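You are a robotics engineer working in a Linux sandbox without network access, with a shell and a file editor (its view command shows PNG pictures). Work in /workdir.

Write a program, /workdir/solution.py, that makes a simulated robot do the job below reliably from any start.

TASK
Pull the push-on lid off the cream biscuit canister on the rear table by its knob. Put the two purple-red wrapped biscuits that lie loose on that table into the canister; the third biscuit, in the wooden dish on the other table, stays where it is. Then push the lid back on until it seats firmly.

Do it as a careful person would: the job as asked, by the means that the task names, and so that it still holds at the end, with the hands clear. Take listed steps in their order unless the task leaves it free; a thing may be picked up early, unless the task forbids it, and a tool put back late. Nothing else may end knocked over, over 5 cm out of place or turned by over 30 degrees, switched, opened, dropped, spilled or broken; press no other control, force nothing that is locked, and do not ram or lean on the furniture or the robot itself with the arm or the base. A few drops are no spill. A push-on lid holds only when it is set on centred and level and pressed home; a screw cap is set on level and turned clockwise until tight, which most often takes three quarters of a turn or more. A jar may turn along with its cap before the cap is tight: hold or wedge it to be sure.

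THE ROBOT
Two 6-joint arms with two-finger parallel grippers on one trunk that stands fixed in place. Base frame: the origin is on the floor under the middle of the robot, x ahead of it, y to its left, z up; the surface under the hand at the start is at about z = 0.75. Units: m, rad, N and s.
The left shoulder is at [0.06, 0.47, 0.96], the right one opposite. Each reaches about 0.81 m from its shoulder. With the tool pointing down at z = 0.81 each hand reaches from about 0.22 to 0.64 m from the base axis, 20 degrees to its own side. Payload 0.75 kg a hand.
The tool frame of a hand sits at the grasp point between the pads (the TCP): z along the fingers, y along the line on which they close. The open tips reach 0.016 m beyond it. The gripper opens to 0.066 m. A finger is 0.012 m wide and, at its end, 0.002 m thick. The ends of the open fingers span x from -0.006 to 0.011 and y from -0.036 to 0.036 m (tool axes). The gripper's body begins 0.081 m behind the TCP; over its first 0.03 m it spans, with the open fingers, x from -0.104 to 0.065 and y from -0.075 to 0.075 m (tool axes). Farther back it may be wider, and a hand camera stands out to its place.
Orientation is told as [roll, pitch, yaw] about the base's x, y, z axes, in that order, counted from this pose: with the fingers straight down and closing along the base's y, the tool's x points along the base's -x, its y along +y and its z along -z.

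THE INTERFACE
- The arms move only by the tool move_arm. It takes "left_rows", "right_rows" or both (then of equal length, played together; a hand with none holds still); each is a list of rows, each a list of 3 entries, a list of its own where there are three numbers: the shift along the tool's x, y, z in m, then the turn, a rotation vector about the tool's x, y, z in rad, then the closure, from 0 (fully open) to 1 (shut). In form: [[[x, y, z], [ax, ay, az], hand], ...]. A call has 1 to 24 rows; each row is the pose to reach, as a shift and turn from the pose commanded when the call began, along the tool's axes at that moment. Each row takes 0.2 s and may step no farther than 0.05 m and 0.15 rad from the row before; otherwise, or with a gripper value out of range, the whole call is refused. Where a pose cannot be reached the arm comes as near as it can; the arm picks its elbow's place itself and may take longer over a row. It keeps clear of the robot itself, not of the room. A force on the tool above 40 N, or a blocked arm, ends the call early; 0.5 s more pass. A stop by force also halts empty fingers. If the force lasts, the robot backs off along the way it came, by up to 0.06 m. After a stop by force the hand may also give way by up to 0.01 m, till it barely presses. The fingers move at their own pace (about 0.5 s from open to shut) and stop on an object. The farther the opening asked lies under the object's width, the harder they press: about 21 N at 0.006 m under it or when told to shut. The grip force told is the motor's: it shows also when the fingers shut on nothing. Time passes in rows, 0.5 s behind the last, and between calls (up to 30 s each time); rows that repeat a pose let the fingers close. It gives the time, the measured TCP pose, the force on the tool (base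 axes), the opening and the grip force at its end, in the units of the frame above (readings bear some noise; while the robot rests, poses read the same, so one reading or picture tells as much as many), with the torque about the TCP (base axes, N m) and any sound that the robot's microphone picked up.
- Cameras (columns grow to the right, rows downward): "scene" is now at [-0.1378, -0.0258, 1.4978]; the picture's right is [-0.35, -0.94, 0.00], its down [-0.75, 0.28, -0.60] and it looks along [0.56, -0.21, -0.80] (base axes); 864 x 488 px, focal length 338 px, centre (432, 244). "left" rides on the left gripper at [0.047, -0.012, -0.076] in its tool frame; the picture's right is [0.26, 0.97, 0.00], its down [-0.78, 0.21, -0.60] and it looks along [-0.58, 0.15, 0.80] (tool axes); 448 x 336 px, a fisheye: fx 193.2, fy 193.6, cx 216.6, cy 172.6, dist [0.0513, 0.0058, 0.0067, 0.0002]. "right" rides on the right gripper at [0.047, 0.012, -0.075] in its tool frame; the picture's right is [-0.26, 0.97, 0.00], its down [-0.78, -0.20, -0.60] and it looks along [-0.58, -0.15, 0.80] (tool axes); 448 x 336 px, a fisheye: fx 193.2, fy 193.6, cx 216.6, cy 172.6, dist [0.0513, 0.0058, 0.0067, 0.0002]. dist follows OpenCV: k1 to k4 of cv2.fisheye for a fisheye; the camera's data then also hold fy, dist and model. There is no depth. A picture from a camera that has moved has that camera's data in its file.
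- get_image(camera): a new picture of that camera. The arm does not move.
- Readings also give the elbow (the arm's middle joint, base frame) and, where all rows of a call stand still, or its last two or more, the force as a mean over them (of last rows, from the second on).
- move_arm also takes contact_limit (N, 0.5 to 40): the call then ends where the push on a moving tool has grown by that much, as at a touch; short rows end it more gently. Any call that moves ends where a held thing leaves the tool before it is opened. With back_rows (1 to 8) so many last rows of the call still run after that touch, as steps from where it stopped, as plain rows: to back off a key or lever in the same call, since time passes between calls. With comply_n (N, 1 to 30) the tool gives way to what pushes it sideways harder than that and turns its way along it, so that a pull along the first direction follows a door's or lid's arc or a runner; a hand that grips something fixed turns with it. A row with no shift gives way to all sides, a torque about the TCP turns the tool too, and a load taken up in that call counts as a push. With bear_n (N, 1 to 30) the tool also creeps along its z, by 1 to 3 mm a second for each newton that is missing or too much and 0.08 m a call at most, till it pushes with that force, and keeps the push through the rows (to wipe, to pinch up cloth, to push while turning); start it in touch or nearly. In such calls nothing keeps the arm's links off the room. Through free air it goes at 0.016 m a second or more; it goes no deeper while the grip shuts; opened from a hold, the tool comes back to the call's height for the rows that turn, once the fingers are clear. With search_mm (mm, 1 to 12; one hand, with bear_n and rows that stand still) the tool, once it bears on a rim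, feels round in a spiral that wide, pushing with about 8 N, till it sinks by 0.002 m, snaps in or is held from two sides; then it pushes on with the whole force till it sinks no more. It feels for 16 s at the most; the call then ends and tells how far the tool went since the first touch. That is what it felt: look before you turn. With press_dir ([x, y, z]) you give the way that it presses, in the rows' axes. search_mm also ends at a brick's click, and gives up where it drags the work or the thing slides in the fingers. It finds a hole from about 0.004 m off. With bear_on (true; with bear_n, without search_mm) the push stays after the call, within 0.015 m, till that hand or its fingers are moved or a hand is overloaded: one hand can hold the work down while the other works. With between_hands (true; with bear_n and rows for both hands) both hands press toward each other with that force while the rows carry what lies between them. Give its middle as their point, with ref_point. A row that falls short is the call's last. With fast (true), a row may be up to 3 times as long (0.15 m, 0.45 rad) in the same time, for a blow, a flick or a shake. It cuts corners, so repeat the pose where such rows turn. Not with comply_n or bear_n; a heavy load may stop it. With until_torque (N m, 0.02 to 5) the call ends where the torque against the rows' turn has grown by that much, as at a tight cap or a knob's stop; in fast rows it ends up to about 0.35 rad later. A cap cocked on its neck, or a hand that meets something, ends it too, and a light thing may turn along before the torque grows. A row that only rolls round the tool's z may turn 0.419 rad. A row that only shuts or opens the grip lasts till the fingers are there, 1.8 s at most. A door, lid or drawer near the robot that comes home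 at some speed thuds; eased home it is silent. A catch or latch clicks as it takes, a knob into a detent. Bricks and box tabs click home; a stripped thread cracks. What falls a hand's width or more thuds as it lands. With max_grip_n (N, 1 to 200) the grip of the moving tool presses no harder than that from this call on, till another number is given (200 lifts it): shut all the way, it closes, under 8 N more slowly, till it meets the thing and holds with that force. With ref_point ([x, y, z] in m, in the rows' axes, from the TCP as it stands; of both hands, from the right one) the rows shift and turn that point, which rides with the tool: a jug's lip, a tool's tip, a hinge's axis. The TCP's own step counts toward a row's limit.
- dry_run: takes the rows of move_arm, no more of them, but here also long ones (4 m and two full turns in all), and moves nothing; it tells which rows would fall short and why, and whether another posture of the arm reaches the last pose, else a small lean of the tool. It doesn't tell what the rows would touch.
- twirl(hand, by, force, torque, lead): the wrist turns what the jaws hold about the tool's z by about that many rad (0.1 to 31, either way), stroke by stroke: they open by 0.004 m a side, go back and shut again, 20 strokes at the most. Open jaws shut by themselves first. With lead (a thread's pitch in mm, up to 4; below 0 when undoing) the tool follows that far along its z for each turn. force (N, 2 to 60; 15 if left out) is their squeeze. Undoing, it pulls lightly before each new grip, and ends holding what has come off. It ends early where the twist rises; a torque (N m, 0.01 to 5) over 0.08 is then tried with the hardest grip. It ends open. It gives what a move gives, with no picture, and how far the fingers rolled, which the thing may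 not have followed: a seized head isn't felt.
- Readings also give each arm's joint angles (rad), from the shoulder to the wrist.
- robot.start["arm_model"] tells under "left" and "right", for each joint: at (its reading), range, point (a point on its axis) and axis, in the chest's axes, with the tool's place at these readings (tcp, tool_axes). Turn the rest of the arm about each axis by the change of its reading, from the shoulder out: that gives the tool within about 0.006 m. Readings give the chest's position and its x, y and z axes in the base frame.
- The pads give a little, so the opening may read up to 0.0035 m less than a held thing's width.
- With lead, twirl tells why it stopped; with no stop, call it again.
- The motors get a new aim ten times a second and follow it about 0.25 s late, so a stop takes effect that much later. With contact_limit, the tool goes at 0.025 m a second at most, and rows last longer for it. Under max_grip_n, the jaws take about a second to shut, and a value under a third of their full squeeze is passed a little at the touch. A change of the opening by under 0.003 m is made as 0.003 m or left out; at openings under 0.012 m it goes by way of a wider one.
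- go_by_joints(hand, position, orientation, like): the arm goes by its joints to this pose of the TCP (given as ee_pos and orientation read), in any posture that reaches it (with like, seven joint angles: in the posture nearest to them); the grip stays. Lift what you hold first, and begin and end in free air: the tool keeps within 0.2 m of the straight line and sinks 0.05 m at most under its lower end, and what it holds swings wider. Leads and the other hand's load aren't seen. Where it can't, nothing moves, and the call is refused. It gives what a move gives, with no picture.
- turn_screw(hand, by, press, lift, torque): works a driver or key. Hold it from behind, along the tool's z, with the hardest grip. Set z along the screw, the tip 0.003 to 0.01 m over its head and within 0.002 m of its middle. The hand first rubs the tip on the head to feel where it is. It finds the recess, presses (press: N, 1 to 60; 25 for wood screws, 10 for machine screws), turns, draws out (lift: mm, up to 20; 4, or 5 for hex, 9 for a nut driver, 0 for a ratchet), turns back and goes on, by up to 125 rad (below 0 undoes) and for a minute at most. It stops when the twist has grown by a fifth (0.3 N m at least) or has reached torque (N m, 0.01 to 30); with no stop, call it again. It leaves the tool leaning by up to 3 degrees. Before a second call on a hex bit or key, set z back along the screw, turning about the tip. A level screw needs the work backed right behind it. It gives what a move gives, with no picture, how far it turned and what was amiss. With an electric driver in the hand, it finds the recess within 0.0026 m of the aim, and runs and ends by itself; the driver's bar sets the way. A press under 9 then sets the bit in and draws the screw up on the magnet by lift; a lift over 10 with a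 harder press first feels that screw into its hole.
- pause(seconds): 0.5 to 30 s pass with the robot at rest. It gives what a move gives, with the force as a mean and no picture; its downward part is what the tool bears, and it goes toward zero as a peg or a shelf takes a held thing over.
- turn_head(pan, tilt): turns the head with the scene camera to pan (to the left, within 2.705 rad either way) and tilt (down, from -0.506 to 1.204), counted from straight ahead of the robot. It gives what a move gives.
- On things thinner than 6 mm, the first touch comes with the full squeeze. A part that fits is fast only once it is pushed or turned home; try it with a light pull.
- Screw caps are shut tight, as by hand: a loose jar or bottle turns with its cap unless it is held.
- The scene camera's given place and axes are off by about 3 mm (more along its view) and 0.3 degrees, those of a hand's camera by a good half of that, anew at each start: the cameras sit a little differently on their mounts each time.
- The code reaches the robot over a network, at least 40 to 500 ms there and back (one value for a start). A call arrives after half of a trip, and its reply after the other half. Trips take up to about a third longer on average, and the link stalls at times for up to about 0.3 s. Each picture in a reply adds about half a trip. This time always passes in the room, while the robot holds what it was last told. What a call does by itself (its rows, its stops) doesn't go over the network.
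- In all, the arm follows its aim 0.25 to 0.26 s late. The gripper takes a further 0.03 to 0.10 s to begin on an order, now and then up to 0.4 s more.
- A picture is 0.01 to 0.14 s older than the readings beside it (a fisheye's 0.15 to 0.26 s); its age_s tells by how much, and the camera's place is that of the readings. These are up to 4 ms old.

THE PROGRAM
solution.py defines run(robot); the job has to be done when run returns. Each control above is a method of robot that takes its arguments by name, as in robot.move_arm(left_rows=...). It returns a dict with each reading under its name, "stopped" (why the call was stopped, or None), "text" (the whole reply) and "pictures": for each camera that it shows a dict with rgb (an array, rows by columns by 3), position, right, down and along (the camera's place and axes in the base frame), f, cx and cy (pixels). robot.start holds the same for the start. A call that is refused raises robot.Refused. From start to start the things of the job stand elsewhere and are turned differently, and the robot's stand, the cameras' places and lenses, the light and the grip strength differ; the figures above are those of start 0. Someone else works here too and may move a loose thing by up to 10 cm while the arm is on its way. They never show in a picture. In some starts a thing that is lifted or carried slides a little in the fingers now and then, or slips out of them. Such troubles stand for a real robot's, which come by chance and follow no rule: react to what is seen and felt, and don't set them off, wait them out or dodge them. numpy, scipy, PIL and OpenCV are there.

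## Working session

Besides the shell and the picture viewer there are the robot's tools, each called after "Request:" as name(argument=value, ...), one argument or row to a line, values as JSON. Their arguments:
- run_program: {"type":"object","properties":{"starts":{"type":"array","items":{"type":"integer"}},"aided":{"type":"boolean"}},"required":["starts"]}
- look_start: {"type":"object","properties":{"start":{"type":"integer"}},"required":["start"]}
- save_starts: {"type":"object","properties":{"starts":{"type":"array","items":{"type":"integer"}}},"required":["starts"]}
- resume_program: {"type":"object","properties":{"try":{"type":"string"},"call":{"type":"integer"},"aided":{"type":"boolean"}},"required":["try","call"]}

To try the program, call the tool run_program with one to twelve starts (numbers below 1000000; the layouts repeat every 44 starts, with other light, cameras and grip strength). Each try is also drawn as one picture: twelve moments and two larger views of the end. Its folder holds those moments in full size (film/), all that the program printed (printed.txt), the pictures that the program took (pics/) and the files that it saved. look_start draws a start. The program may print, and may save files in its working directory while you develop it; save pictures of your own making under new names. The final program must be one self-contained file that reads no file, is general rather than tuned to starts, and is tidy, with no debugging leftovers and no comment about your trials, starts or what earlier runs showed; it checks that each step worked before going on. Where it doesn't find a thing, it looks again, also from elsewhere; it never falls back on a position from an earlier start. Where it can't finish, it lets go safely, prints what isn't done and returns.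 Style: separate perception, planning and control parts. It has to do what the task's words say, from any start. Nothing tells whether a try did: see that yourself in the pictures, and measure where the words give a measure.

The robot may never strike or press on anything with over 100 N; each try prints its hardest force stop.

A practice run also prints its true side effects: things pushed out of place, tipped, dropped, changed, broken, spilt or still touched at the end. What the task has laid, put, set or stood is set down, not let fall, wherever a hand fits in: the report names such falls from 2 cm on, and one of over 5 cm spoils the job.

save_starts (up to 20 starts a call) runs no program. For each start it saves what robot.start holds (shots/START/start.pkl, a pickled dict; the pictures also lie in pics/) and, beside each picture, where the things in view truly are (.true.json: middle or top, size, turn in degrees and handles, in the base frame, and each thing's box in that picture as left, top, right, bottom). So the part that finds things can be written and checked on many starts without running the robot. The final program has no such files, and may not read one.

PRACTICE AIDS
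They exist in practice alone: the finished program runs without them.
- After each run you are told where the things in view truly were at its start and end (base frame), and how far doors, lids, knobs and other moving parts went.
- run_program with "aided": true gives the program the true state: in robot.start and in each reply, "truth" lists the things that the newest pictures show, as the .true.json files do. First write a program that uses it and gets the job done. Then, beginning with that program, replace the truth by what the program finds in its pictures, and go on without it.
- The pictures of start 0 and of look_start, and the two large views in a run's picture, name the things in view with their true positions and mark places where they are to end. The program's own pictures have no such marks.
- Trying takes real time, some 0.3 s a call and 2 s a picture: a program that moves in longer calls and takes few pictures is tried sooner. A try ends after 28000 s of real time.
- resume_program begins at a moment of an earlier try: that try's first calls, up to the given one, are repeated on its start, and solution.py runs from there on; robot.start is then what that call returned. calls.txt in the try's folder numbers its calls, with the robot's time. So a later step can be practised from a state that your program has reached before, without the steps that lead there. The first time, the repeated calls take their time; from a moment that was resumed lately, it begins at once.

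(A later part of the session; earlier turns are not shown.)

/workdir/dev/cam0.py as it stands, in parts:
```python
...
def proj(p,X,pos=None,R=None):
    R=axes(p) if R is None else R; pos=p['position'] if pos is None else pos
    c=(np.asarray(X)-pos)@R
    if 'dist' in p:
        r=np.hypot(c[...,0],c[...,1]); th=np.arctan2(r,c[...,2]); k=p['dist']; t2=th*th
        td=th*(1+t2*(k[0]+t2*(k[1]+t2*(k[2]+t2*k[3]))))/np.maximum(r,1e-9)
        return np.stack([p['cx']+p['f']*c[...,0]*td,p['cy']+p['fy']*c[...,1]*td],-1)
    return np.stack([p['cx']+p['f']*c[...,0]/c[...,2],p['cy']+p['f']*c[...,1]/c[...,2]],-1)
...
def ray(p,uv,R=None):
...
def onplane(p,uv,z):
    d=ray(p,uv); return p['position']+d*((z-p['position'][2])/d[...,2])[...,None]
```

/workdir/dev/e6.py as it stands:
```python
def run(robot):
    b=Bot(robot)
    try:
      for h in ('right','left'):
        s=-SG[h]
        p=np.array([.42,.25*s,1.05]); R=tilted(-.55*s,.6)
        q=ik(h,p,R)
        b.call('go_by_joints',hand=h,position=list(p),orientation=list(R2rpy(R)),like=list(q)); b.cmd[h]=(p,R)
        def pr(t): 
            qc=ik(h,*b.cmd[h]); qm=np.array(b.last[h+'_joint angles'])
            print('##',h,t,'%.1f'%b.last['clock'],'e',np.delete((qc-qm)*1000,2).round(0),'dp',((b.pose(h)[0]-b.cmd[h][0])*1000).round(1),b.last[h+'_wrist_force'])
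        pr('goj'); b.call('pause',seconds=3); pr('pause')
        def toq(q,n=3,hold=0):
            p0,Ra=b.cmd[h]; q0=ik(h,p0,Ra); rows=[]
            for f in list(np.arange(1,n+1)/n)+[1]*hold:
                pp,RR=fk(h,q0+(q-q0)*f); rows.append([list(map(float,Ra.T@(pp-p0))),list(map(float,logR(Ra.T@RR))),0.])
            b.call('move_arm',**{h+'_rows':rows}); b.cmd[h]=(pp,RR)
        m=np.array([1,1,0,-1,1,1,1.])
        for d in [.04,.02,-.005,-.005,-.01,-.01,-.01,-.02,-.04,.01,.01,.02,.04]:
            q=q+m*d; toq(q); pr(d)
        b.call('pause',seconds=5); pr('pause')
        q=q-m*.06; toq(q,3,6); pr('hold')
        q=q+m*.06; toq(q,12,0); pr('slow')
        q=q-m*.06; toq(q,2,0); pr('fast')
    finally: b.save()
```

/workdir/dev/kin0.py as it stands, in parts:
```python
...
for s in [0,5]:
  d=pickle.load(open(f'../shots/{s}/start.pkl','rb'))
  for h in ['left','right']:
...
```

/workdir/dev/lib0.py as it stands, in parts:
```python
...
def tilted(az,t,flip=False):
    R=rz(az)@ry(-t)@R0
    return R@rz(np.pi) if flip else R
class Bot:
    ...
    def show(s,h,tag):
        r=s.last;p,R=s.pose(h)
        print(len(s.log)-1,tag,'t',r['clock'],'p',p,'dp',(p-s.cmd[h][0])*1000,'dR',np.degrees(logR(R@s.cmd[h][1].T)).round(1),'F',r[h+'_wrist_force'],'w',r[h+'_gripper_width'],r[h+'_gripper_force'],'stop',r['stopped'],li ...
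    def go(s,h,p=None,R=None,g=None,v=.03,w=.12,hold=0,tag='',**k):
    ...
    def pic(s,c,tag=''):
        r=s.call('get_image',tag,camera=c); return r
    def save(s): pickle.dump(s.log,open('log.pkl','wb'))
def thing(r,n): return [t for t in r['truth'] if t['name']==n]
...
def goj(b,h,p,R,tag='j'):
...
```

```bash
cd /workdir; cat runs/01[01]_start*/printed.txt | cut -c3-
```

```text
 right goj 1.8 e [ -5. -28.  -2.   2.  -4.  -8.] dp [  0.4   2.1 -12.4] [12.2, 7.8, 5.0]
 right pause 5.6 e [ -2. -26.  -5.   2.  -1.  -6.] dp [  0.1   1.3 -13.2] [10.4, 8.4, 3.4]
 right 0.04 7.0 e [  0.  -2. -17.  11.   1.  -7.] dp [-2.3 -3.  -7.4] [-10.7, -7.4, -7.2]
 right 0.02 8.5 e [ -1.  -5. -15.  11.   5.  -6.] dp [-1.  -2.4 -7.1] [-9.9, -7.8, -7.3]
 right -0.005 10.1 e [ -3. -10.  -8.   1.  -2.  -6.] dp [-1.6 -0.2 -7.4] [-7.9, -3.2, -4.0]
 right -0.005 11.5 e [ -4. -15.  -3.   5.  -7.  -7.] dp [-1.3  0.7 -8. ] [0.4, 2.1, 2.3]
 right -0.01 12.8 e [ -5. -25.   2.   5.  -6.  -5.] dp [  0.3   2.  -10.4] [10.0, 6.8, 5.3]
 right -0.01 14.2 e [ -1. -33.   1.  -5.  -8.  -1.] dp [  1.2   2.1 -13.2] [12.7, 9.3, 4.4]
 right -0.01 15.6 e [ -3. -33.   3.  -2.  -9.  -2.] dp [  0.6   2.4 -13.1] [12.2, 8.6, 4.3]
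 right -0.02 17.1 e [ -2. -30.   4.  -3.  -8.  -1.] dp [  0.7   2.1 -12.3] [12.0, 9.0, 4.9]
 right -0.04 18.5 e [ -2. -31.   7.  -3.  -9.  -1.] dp [  1.6   2.6 -11.7] [12.3, 7.2, 4.8]
 right 0.01 19.9 e [  3. -21.  -5.   3.   2.   5.] dp [  2.1  -1.5 -10.5] [5.4, 2.3, -0.7]
 right 0.01 21.2 e [  3. -11. -15.   5.   4.   3.] dp [ -0.6  -2.2 -10. ] [-6.3, -3.9, -6.6]
 right 0.02 22.6 e [  3.  -2. -14.   2.   1.   7.] dp [-1.3 -2.9 -6.2] [-10.1, -7.5, -6.6]
 right 0.04 24.0 e [  5.   1. -17.  -0.   2.   7.] dp [-1.3 -3.5 -5.9] [-10.1, -7.6, -6.5]
 right pause 29.8 e [  5.  -0. -12.  -0.   2.   7.] dp [-1.  -2.7 -4.6] [-7.1, -5.3, -3.2]
 right hold 32.3 e [  1. -27.  -4.  -8.  -2.   5.] dp [  0.5   1.2 -13.1] [12.2, 7.6, 4.7]
 right slow 35.5 e [  0.  -4. -12.  12.   1.  -7.] dp [-1.1 -2.5 -6.2] [-10.3, -7.6, -8.1]
 right fast 36.8 e [ -4. -34.  10.  -1. -14.  -7.] dp [  1.3   3.  -11.9] [12.2, 7.8, 5.2]
 left goj 38.8 e [ -7. -33.   5.   7. -11. -10.] dp [  0.8  -2.5 -13.2] [11.8, -8.3, 3.6]
 left pause 42.5 e [ -4. -32.   2.   7. -10. -10.] dp [  0.9  -1.5 -13.7] [9.4, -7.6, 2.4]
 left 0.04 44.0 e [ -5.  -2. -10.  14.  -3. -12.] dp [-1.9  1.3 -5.2] [-9.4, 6.8, -6.6]
 left 0.02 45.5 e [  2.  -1. -15.   4.   3.   3.] dp [-1.2  2.7 -6. ] [-8.7, 7.3, -6.1]
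 left -0.005 47.0 e [-1. -8. -6.  3. -2. -2.] dp [-0.8  0.3 -6.4] [0.2, 0.1, 2.9]
 left -0.005 48.3 e [ -2. -15.  -1.   1.  -7.  -4.] dp [-1.  -0.6 -6.9] [1.0, -0.6, 0.7]
 left -0.01 49.7 e [ -2. -23.   2.  -0.  -3.   2.] dp [ 1.  -1.7 -9.6] [4.6, -4.3, 2.8]
 left -0.01 51.1 e [  2. -33.   0.  -8.  -2.   6.] dp [  1.2  -1.6 -14.5] [10.4, -7.6, 4.1]
 left -0.01 52.5 e [  1. -29.  -6.  -8.   3.   7.] dp [  0.9  -1.7 -14.4] [11.0, -8.2, 4.6]
 left -0.02 53.8 e [ -5. -32.   0.   4.  -3.  -6.] dp [  1.   -2.3 -14.1] [12.2, -7.8, 3.0]
 left -0.04 55.2 e [ -7. -33.   0.   7.  -4. -12.] dp [  0.7  -2.6 -14.1] [11.4, -8.2, 4.5]
 left 0.01 56.5 e [  0. -20. -10.   2.  -3.  -3.] dp [ -0.8   0.8 -12.8] [-2.5, 1.1, -7.3]
 left 0.01 57.9 e [  1. -10. -13.   3.   2.  -6.] dp [-1.   1.2 -8.7] [-7.0, 4.0, -6.7]
 left 0.02 59.3 e [ -2.  -2. -14.  11.   4.  -8.] dp [-1.4  1.9 -5.5] [-9.9, 7.1, -5.3]
 left 0.04 60.7 e [  0.  -4. -10.   5.  -3.  -1.] dp [-1.8  1.8 -5.8] [-9.7, 7.2, -5.1]
 left pause 66.5 e [-2. -6. -5.  4. -4. -1.] dp [-1.1  0.6 -5.1] [-6.1, 4.6, -3.7]
 left hold 69.1 e [ -1. -34.   8.  -6. -16.   3.] dp [  1.2  -1.9 -12.3] [12.0, -8.2, 2.6]
 left slow 72.3 e [  2.  -4. -16.   2.   2.   6.] dp [-1.8  2.3 -7.7] [-9.6, 7.3, -6.0]
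 left fast 73.5 e [-10. -36.  -1.   5.  -0. -16.] dp [  0.9  -4.5 -15.3] [12.0, -7.1, 2.2]
 right goj 1.8 e [ -4. -32.   4.   4. -11.  -5.] dp [  0.9   2.  -13. ] [12.3, 9.3, 4.0]
 right pause 5.5 e [ -2. -30.  -2.   2.  -6.   0.] dp [  0.7   1.4 -13.3] [9.4, 8.0, 2.5]
 right 0.04 6.7 e [  2.   1. -19.   7.   4.   2.] dp [-2.  -3.3 -6.6] [-10.4, -8.0, -7.0]
 right 0.02 8.0 e [  1.   1. -18.  10.   9.  -1.] dp [-1.  -3.3 -6.3] [-9.5, -8.7, -5.8]
 right -0.005 9.2 e [-4. -8. -8.  3. -2. -4.] dp [-1.8 -0.  -6.5] [-1.6, 0.8, 1.7]
 right -0.005 10.5 e [ -2. -13.  -5.  -0.  -7.  -2.] dp [-1.3  0.5 -7.1] [-1.7, -0.3, -0.3]
 right -0.01 11.7 e [ -2. -21.  -2.  -3.  -4.   2.] dp [ -0.2   1.7 -10.1] [8.0, 6.7, 5.1]
 right -0.01 12.9 e [ -1. -31.   1.  -1.  -6.  -1.] dp [  0.9   1.6 -13.2] [13.0, 7.5, 4.8]
 right -0.01 14.1 e [ -3. -31.  -1.  -4.  -2.  -2.] dp [  0.7   2.7 -13.7] [11.9, 8.9, 4.0]
 right -0.02 15.4 e [ -5. -30.  -3.  -3.  -1.  -3.] dp [  0.1   3.2 -13.6] [12.1, 7.9, 4.2]
 right -0.04 16.6 e [ -3. -30.   2.  -5.  -9.   1.] dp [  0.1   2.7 -12.3] [12.3, 8.2, 5.3]
 right 0.01 17.8 e [  3. -18. -10.   2.   2.   7.] dp [  0.7  -1.4 -11.1] [2.8, 0.2, -3.2]
 right 0.01 19.0 e [  3.  -8. -13.   3.  -2.   5.] dp [-1.3 -2.4 -8.6] [-7.5, -6.0, -7.7]
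 right 0.02 20.3 e [  3.  -0. -19.   5.  10.   2.] dp [-1.1 -3.1 -6.5] [-10.4, -7.2, -5.8]
 right 0.04 21.5 e [  0.  -0. -17.  14.   4.  -7.] dp [-1.2 -3.1 -6.6] [-10.7, -7.7, -6.4]
 right pause 27.1 e [ -2.  -2. -12.  12.   2.  -7.] dp [-0.9 -2.  -5.4] [-7.6, -5.5, -4.8]
 right hold 29.6 e [ -3. -27.  -1.  -2.  -5.  -2.] dp [  0.1   2.1 -12.7] [11.6, 8.1, 4.6]
 right slow 32.6 e [  0.   1. -17.  11.   6.  -7.] dp [-1.6 -3.1 -5.8] [-10.2, -8.5, -6.6]
 right fast 33.6 e [ -6. -31.   4.  -2. -12.  -7.] dp [ -0.1   2.9 -12.3] [12.5, 8.3, 4.3]
 left goj 35.5 e [ -2. -32.   2.  -0. -10.   6.] dp [  0.6  -1.4 -13.4] [10.9, -8.4, 4.0]
 left pause 39.1 e [  0. -30.  -2.  -1.  -8.   6.] dp [  0.4  -0.9 -13.6] [8.9, -6.9, 1.5]
 left 0.04 40.3 e [  0.  -0. -16.  11.   2.  -3.] dp [-1.4  2.8 -6. ] [-9.7, 7.5, -5.6]
 left 0.02 41.5 e [ -1.  -1. -13.  13.   2.  -8.] dp [-1.4  2.6 -5.9] [-9.7, 7.8, -5.5]
 left -0.005 42.8 e [-3. -6. -6.  5. -5. -7.] dp [-2.   0.3 -6. ] [-3.0, 0.6, 1.8]
 left -0.005 44.1 e [ -4. -11.  -3.   7.  -7.  -7.] dp [-0.7 -0.4 -6.3] [3.8, -3.3, 2.9]
 left -0.01 45.3 e [ -4. -21.   4.  -0. -10.  -3.] dp [ 0.1 -1.8 -8.5] [7.2, -5.4, 3.7]
 left -0.01 46.6 e [  2. -31.   3. -10.  -9.  10.] dp [  1.   -1.8 -12.9] [11.2, -7.2, 3.9]
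 left -0.01 47.9 e [  1. -31.  -1.  -8.  -7.   3.] dp [  0.2  -1.9 -13.7] [11.2, -8.7, 4.2]
 left -0.02 49.1 e [  0. -32.   0.  -8.  -6.   4.] dp [  0.6  -2.  -13.9] [11.2, -8.6, 3.8]
 left -0.04 50.3 e [  0. -31.   2. -10.  -8.   8.] dp [  0.7  -2.4 -13.1] [11.6, -7.9, 3.8]
 left 0.01 51.5 e [  3. -20. -10.  -2.   4.   9.] dp [  0.6   0.6 -11.9] [4.5, -1.3, -1.6]
 left 0.01 52.8 e [  3. -10. -17.   1.   7.   7.] dp [ -0.8   2.  -10.4] [-4.8, 4.4, -6.1]
 left 0.02 54.0 e [  0.  -2. -10.   5.  -1.   2.] dp [-1.3  1.9 -5.4] [-9.1, 7.1, -5.3]
 left 0.04 55.2 e [  2.  -2. -14.   7.   2.   0.] dp [-0.9  3.1 -5.8] [-9.8, 7.3, -5.2]
 left pause 60.9 e [  0.  -4. -10.   7.   1.  -1.] dp [-0.8  1.9 -5.4] [-5.8, 4.5, -2.4]
 left hold 63.3 e [ -1. -29.  -1.  -1.  -7.   1.] dp [  0.9  -1.1 -12.8] [11.4, -6.3, 3.3]
 left slow 66.3 e [  2.   1. -19.   4.   9.  -3.] dp [-1.7  2.4 -6.1] [-8.6, 6.7, -5.9]
 left fast 67.3 e [ -4. -34.   3.  -2.  -9.  -4.] dp [  0.8  -2.7 -13.7] [11.7, -7.2, 4.2]
```

```bash
cd /workdir/dev; cat > rect.py <<'E'
import pickle,cv2,numpy as np,sys
from lib0 import *; from cam0 import *
ims=[]
for s,z in [(0,.75),(5,.75),(22,.75),(12,.75),(13,.75),(10,.75)]:
    p=pickle.load(open(f'../shots/{s}/start.pkl','rb'))['pictures']['scene']
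    xs=np.arange(1.15,.05,-.002); ys=np.arange(.6,-.6,-.002)
    X,Y=np.meshgrid(xs,ys,indexing='ij'); uv=proj(p,np.stack([X,Y,0*X+z],-1)).astype(np.float32)
    im=cv2.remap(p['rgb'][:,:,::-1],uv[...,0],uv[...,1],cv2.INTER_LINEAR)
    for x in np.arange(.1,1.15,.1): 
        r=int(round((1.15-x)/.002)); cv2.line(im,(0,r),(20,r),(0,255,0),1); cv2.putText(im,'%.1f'%x,(20,r+4),0,.4,(0,255,0)); im[r,::10]=(0,255,0)
    cv2.putText(im,str(s),(500,540),0,.8,(0,255,255),2); ims.append(im)
cv2.imwrite('../pics/sheet.png',np.vstack([np.hstack(ims[:3]),np.hstack(ims[3:])]))
# plate corner from two starts
p=pickle.load(open(f'../shots/0/start.pkl','rb'))['pictures']['scene']
for z in (.75,.833): print(z,onplane(p,np.array([[762,426],[27,441],[545,265.]]),z))
log=pickle.load(open('../runs/007_start0/log.pkl','rb'))
p=log[7][2]['pictures']['right']; print(p['position'],ray(p,np.array([[1420-1192,287],[1420-1192,258],[1560-1192,205],[1560-1192,250]])/1.33))
E
python3 rect.py
```

```text
0.75 [[-0.2612 -0.6728  0.75  ]
 [ 0.2145  0.6736  0.75  ]
 [ 0.2156 -0.4756  0.75  ]]
0.833 [[-0.2475 -0.601   0.833 ]
 [ 0.1754  0.596   0.833 ]
 [ 0.1764 -0.4257  0.833 ]]
[ 0.3873 -0.2929  0.8086] [[-0.3269  0.945  -0.011 ]
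 [-0.339   0.933  -0.1204]
 [-0.7803  0.5844 -0.2228]
 [-0.7755  0.6287 -0.0579]]
```

View /workdir/pics/sheet.png

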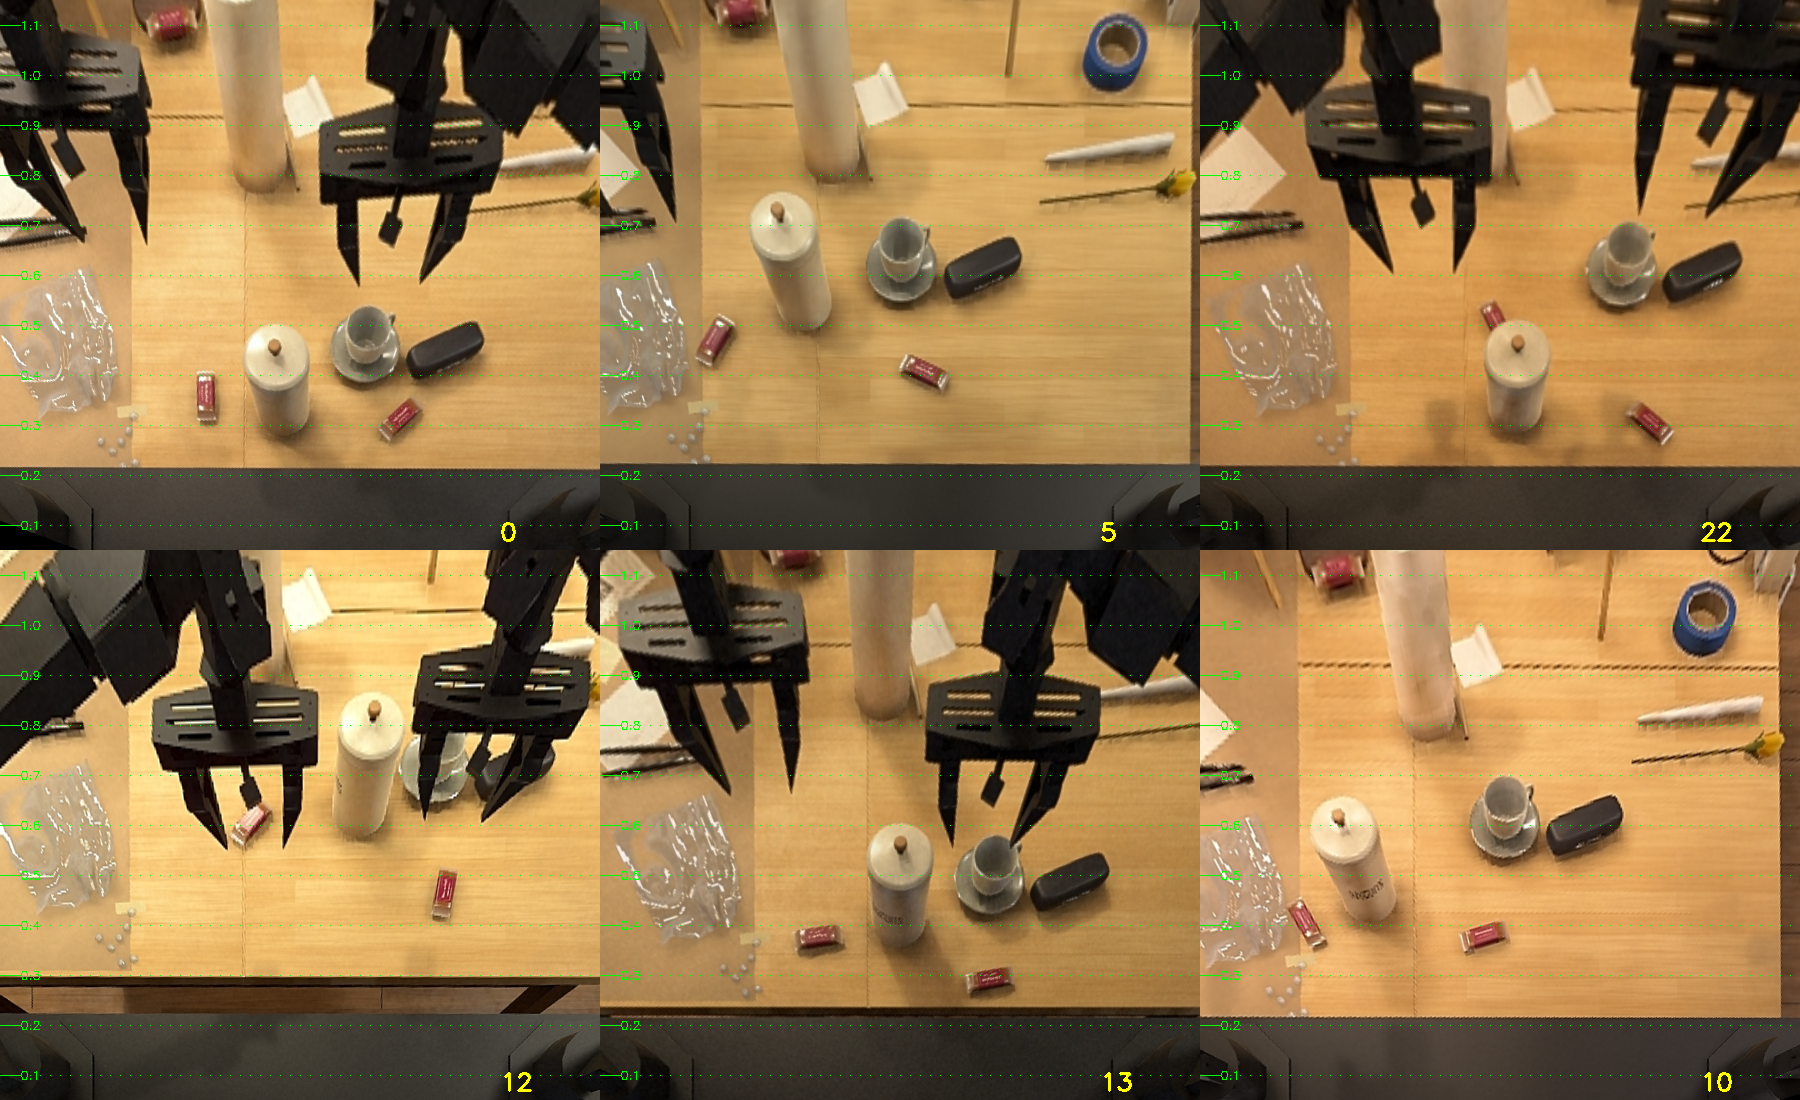

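```bash
cd /workdir/dev; cat > feat.py <<'E'
import pickle,cv2,numpy as np
L=lambda r:pickle.load(open(f'../runs/{r}/log.pkl','rb'))
a=L('004_start0');b=L('007_start0')
S=lambda s:pickle.load(open(f'../shots/{s}/start.pkl','rb'))['pictures']['scene']['rgb']
src=[a[10][2]['pictures']['left']['rgb'],a[13][2]['pictures']['left']['rgb'],b[5][2]['pictures']['right']['rgb'],S(12)[100:436,208:656],S(6)[100:436,208:656]]
rows=[]
for im in src:
    l=np.log(cv2.GaussianBlur(im.astype(np.float32),(0,0),.7)+8)
    f=lambda x,lo,hi:cv2.cvtColor(np.clip((x-lo)/(hi-lo)*255,0,255).astype(np.uint8),cv2.COLOR_GRAY2BGR)
    rows.append(np.hstack([im[:,:,::-1],f(l[...,2]-l[...,0],-1.1,0),f(l[...,0]-2*l[...,1]+l[...,2],-.5,1.),f(l[...,1]-l[...,0],-.7,0)]))
cv2.imwrite('../pics/sheet.png',np.vstack(rows))
E
python3 feat.py
```

```text
(no output)
```

View /workdir/pics/sheet.png

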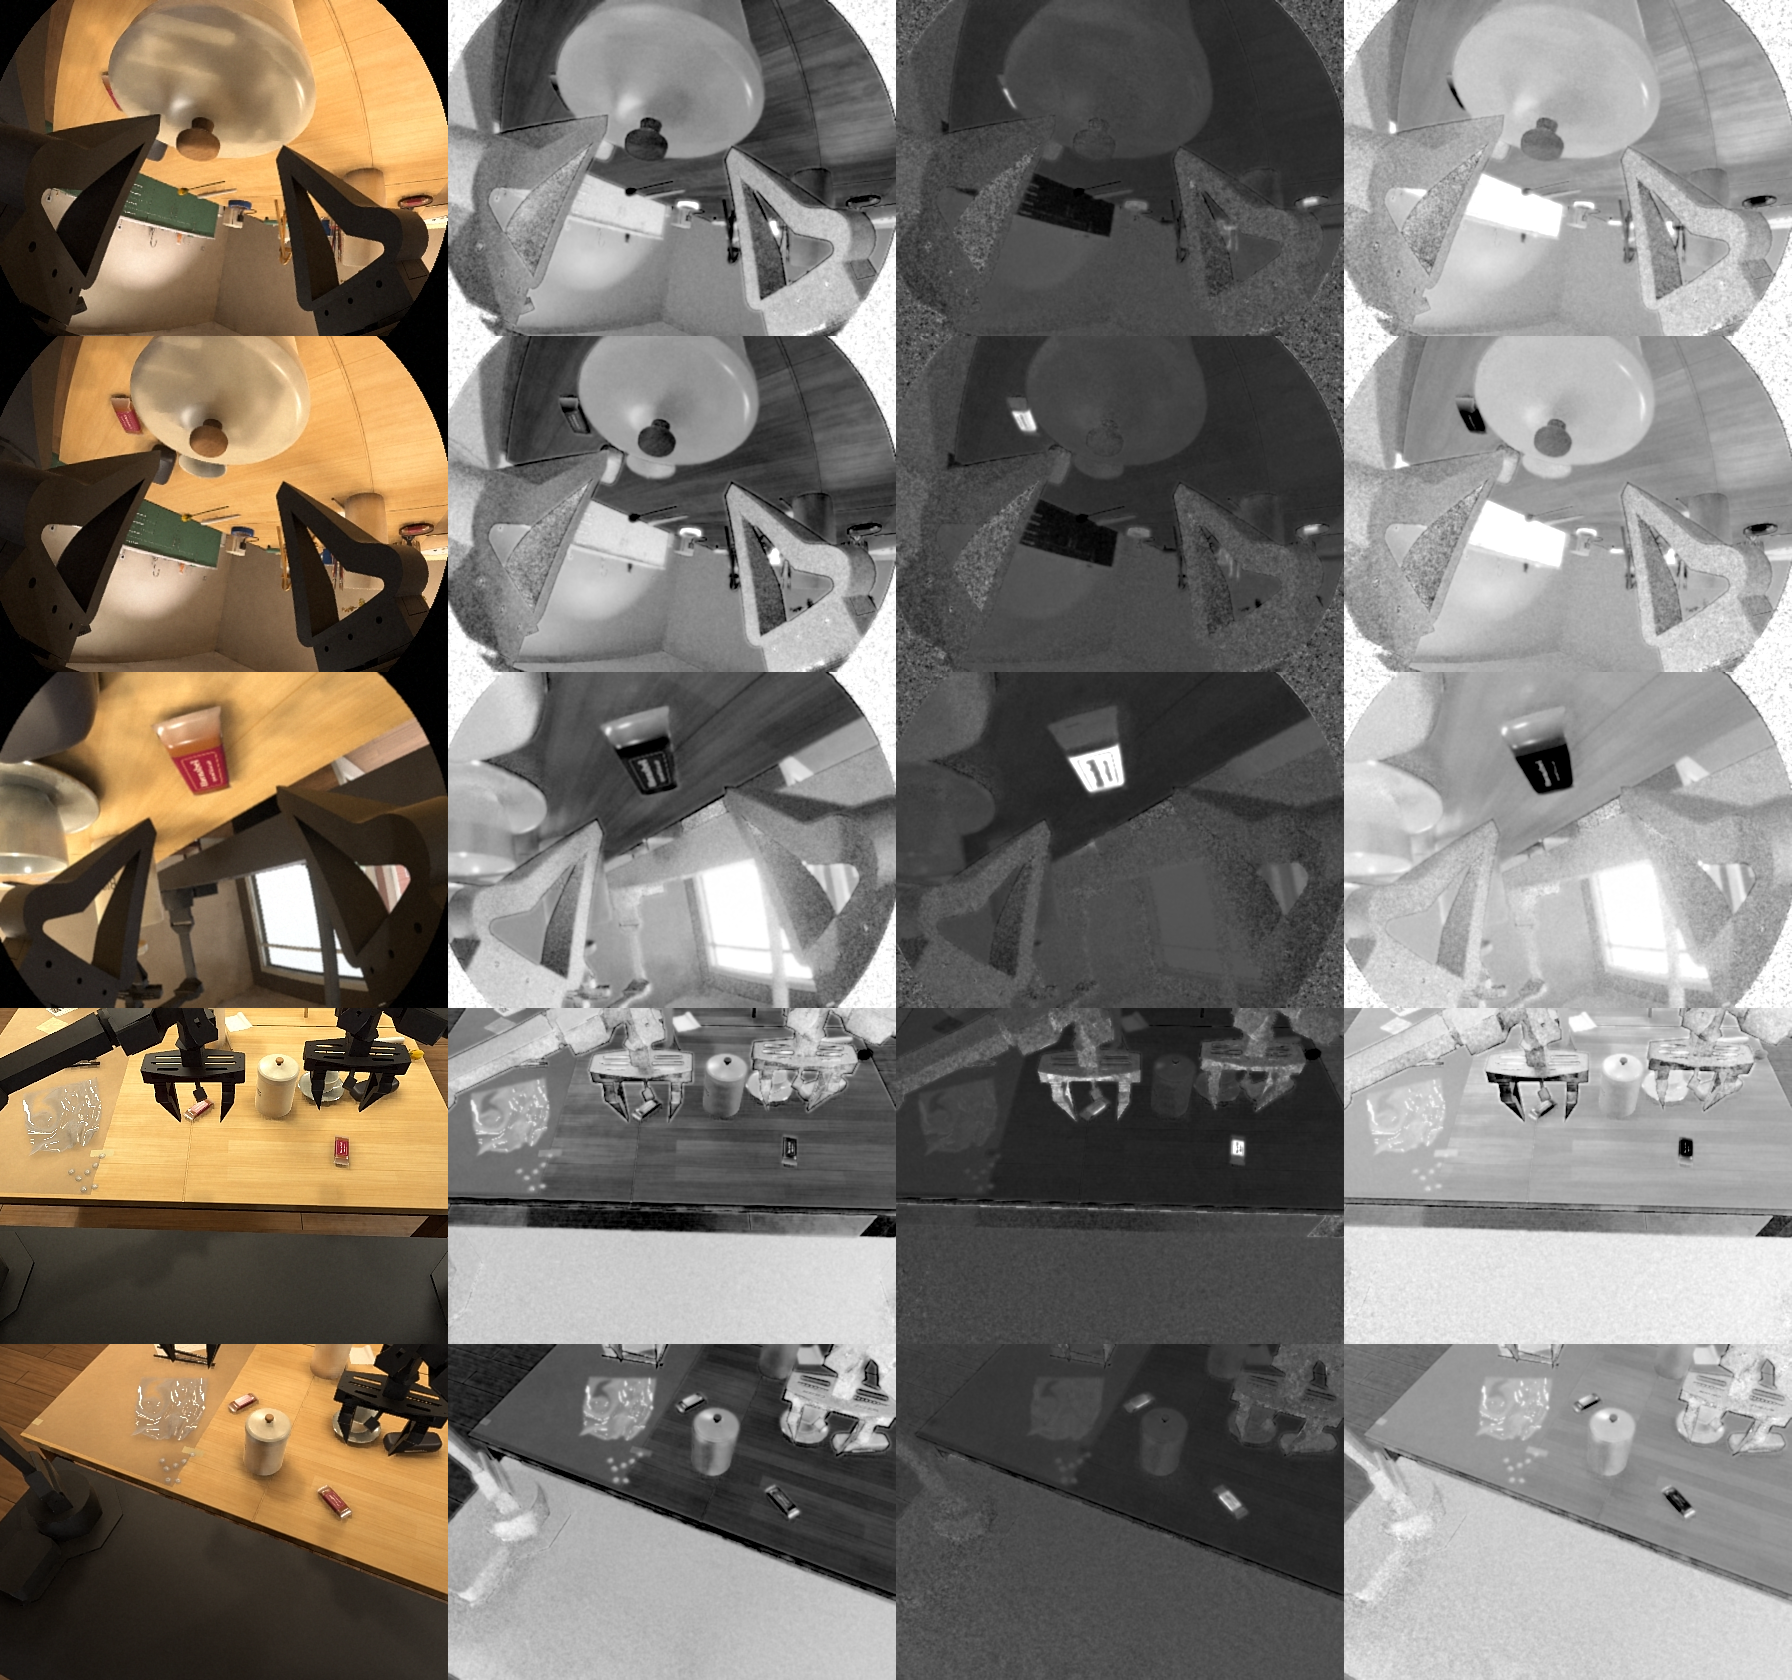

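```bash
cd /workdir/dev; cat > e7.py <<'E'
def run(robot):
    b=Bot(robot); b.g['left']=1.; h='right'
    try:
        L=np.array([.329,.236,.983]) 
        b.go('left',b.cmd['left'][0]+[0.05,-.12,.05]); L=np.array(thing(b.pic('scene'),'lid')[0]['centre']); print(L)
        for az,t,d,dz in [(1.1,.95,.10,0.02),(1.1,.95,.10,0.0)]:
            R=tilted(az,t); cam=L+[0,0,dz]-np.array([np.cos(az),np.sin(az),0])*(d+.075)
            p=cam-R@[.047,.012,-.075]
            goj(b,h,p,R); b.pic(h)
        c=np.array([.313,-.195,.758]); R=tilted(np.radians(43),-.3)
        goj(b,h,c+[0,0,.15],R); b.go(h,c+[0,0,.04]); b.pic(h)
        R=tilted(np.radians(43),.3); b.go(h,c+[0,0,.05],R); b.pic(h)
    finally: b.save()
E
cat lib0.py cam0.py e7.py > ../solution.py
```

```text
(no output)
```

Request:
resume_program(
  try="runs/005_start0",
  call=25,
  aided=true,
)

```text
start 0: the program ran to its end; ended at 43 s after 11 calls; force stops 0; side effects: biscuit tin/cap is still touched; picture: runs/011_start0/film.png
truly, at the start (base frame, m): biscuit canister middle [0.333, 0.039, 0.817], turned 61.0 degrees; wrapped biscuit middle [0.313, -0.195, 0.758], turned -47.0 degrees; wrapped biscuit middle [0.356, 0.191, 0.758], turned -179.0 degrees; lid middle [0.333, 0.039, 0.893], turned 61.0 degrees; coffee cup middle [0.453, -0.133, 0.783], turned -55.0 degrees; saucer middle [0.446, -0.123, 0.76], turned 90.0 degrees; glasses case lid middle [0.438, -0.278, 0.779], turned to -0.0 degrees (shut 0.0, open 95.0); glasses case middle [0.438, -0.278, 0.759], turned 114.0 degrees
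truly, at the end (base frame, m): biscuit canister middle [0.333, 0.04, 0.817], turned 61.0 degrees; wrapped biscuit middle [0.313, -0.195, 0.758], turned -47.0 degrees; wrapped biscuit middle [0.356, 0.191, 0.758], turned -179.0 degrees; lid middle [0.38, 0.119, 1.043], turned 60.0 degrees; glasses case lid middle [0.438, -0.278, 0.779], turned to -0.0 degrees (shut 0.0, open 95.0); glasses case middle [0.438, -0.278, 0.759], turned 114.0 degrees; coffee cup middle [0.453, -0.133, 0.783], turned -55.0 degrees; saucer middle [0.446, -0.123, 0.76], turned 90.0 degrees; glass pebble middle [0.319, 0.339, 0.753], turned 90.0 degrees
truly, parts that move: glasses case lid turns from 0 (shut) to 95 (open) degrees: -0 at the start, -0 to -0 on the way, -0 at the end
1  t 22.8 p [0.3756 0.1174 1.0631] dp [-2.   5.6  9.2] dR [-0.8 -0.7  0.1] F [-15.2, 16.4, -11.2] w 0.0187 21.3 stop None []
[0.379 0.121 1.042]
q [ 0.614 -0.195  0.     1.831  0.003  1.524  0.618] [ 1.0332  0.2429  0.      1.5427  0.1364  0.4105 -0.1641]
3 j t 28.4 p [0.3463 0.0318 1.062 ] dp [-4.0882 -6.5295  5.3957] dR [-0.3 -0.5  0.2] F [-7.3, -14.3, -2.4] w 0.066 0.1 stop None []
q [ 1.035  0.215  0.     1.564  0.12   0.417 -0.161] [ 1.0332  0.2591  0.      1.5879  0.159   0.3497 -0.1884]
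5 j t 34.0 p [0.3475 0.0367 1.0485] dp [-2.8882 -1.6295 11.8957] dR [ 0.3 -1.2  0.2] F [0.4, 1.9, 5.7] w 0.066 0.1 stop None []
q [ 1.04   0.237  0.     1.587  0.117  0.358 -0.159] [0.8166 0.3498 0.     1.6411 0.0197 1.4501 0.0608]
7 j t 39.5 p [ 0.3141 -0.1926  0.916 ] dp [1.1 2.4 8. ] dR [ 1.2 -1.3  0.3] F [-0.1, 0.5, 4.9] w 0.066 0.1 stop None []
8  t 40.9 p [ 0.3145 -0.1921  0.8078] dp [1.5 2.9 9.8] dR [ 0.7 -1.2  0.2] F [1.8, 2.9, 4.7] w 0.066 0.0 stop None []
10  t 42.9 p [ 0.3133 -0.197   0.8057] dp [ 0.3 -2.  -2.3] dR [-0.7  0.5  0.3] F [9.7, 7.9, -7.0] w 0.066 0.0 stop None []
```

```bash
cd /workdir; python3 - <<'E'
import pickle,cv2,numpy as np,glob
d=sorted(glob.glob('runs/*'))[-1]; print(d)
log=pickle.load(open(d+'/log.pkl','rb'))
ims=[cv2.resize(r['pictures']['right']['rgb'][20:240,90:330,::-1],None,fx=3.7,fy=3.7,interpolation=cv2.INTER_CUBIC) for n,k,r in log[1:] if 'right' in r.get('pictures',{})]
print([i for i,(n,k,r) in enumerate(log) if 'right' in r.get('pictures',{})])
cv2.imwrite('pics/sheet.png',np.vstack([np.hstack(ims[:2]),np.hstack(ims[2:4])]))
E
```

```text
runs/011_start0
[4, 6, 9, 11]
```

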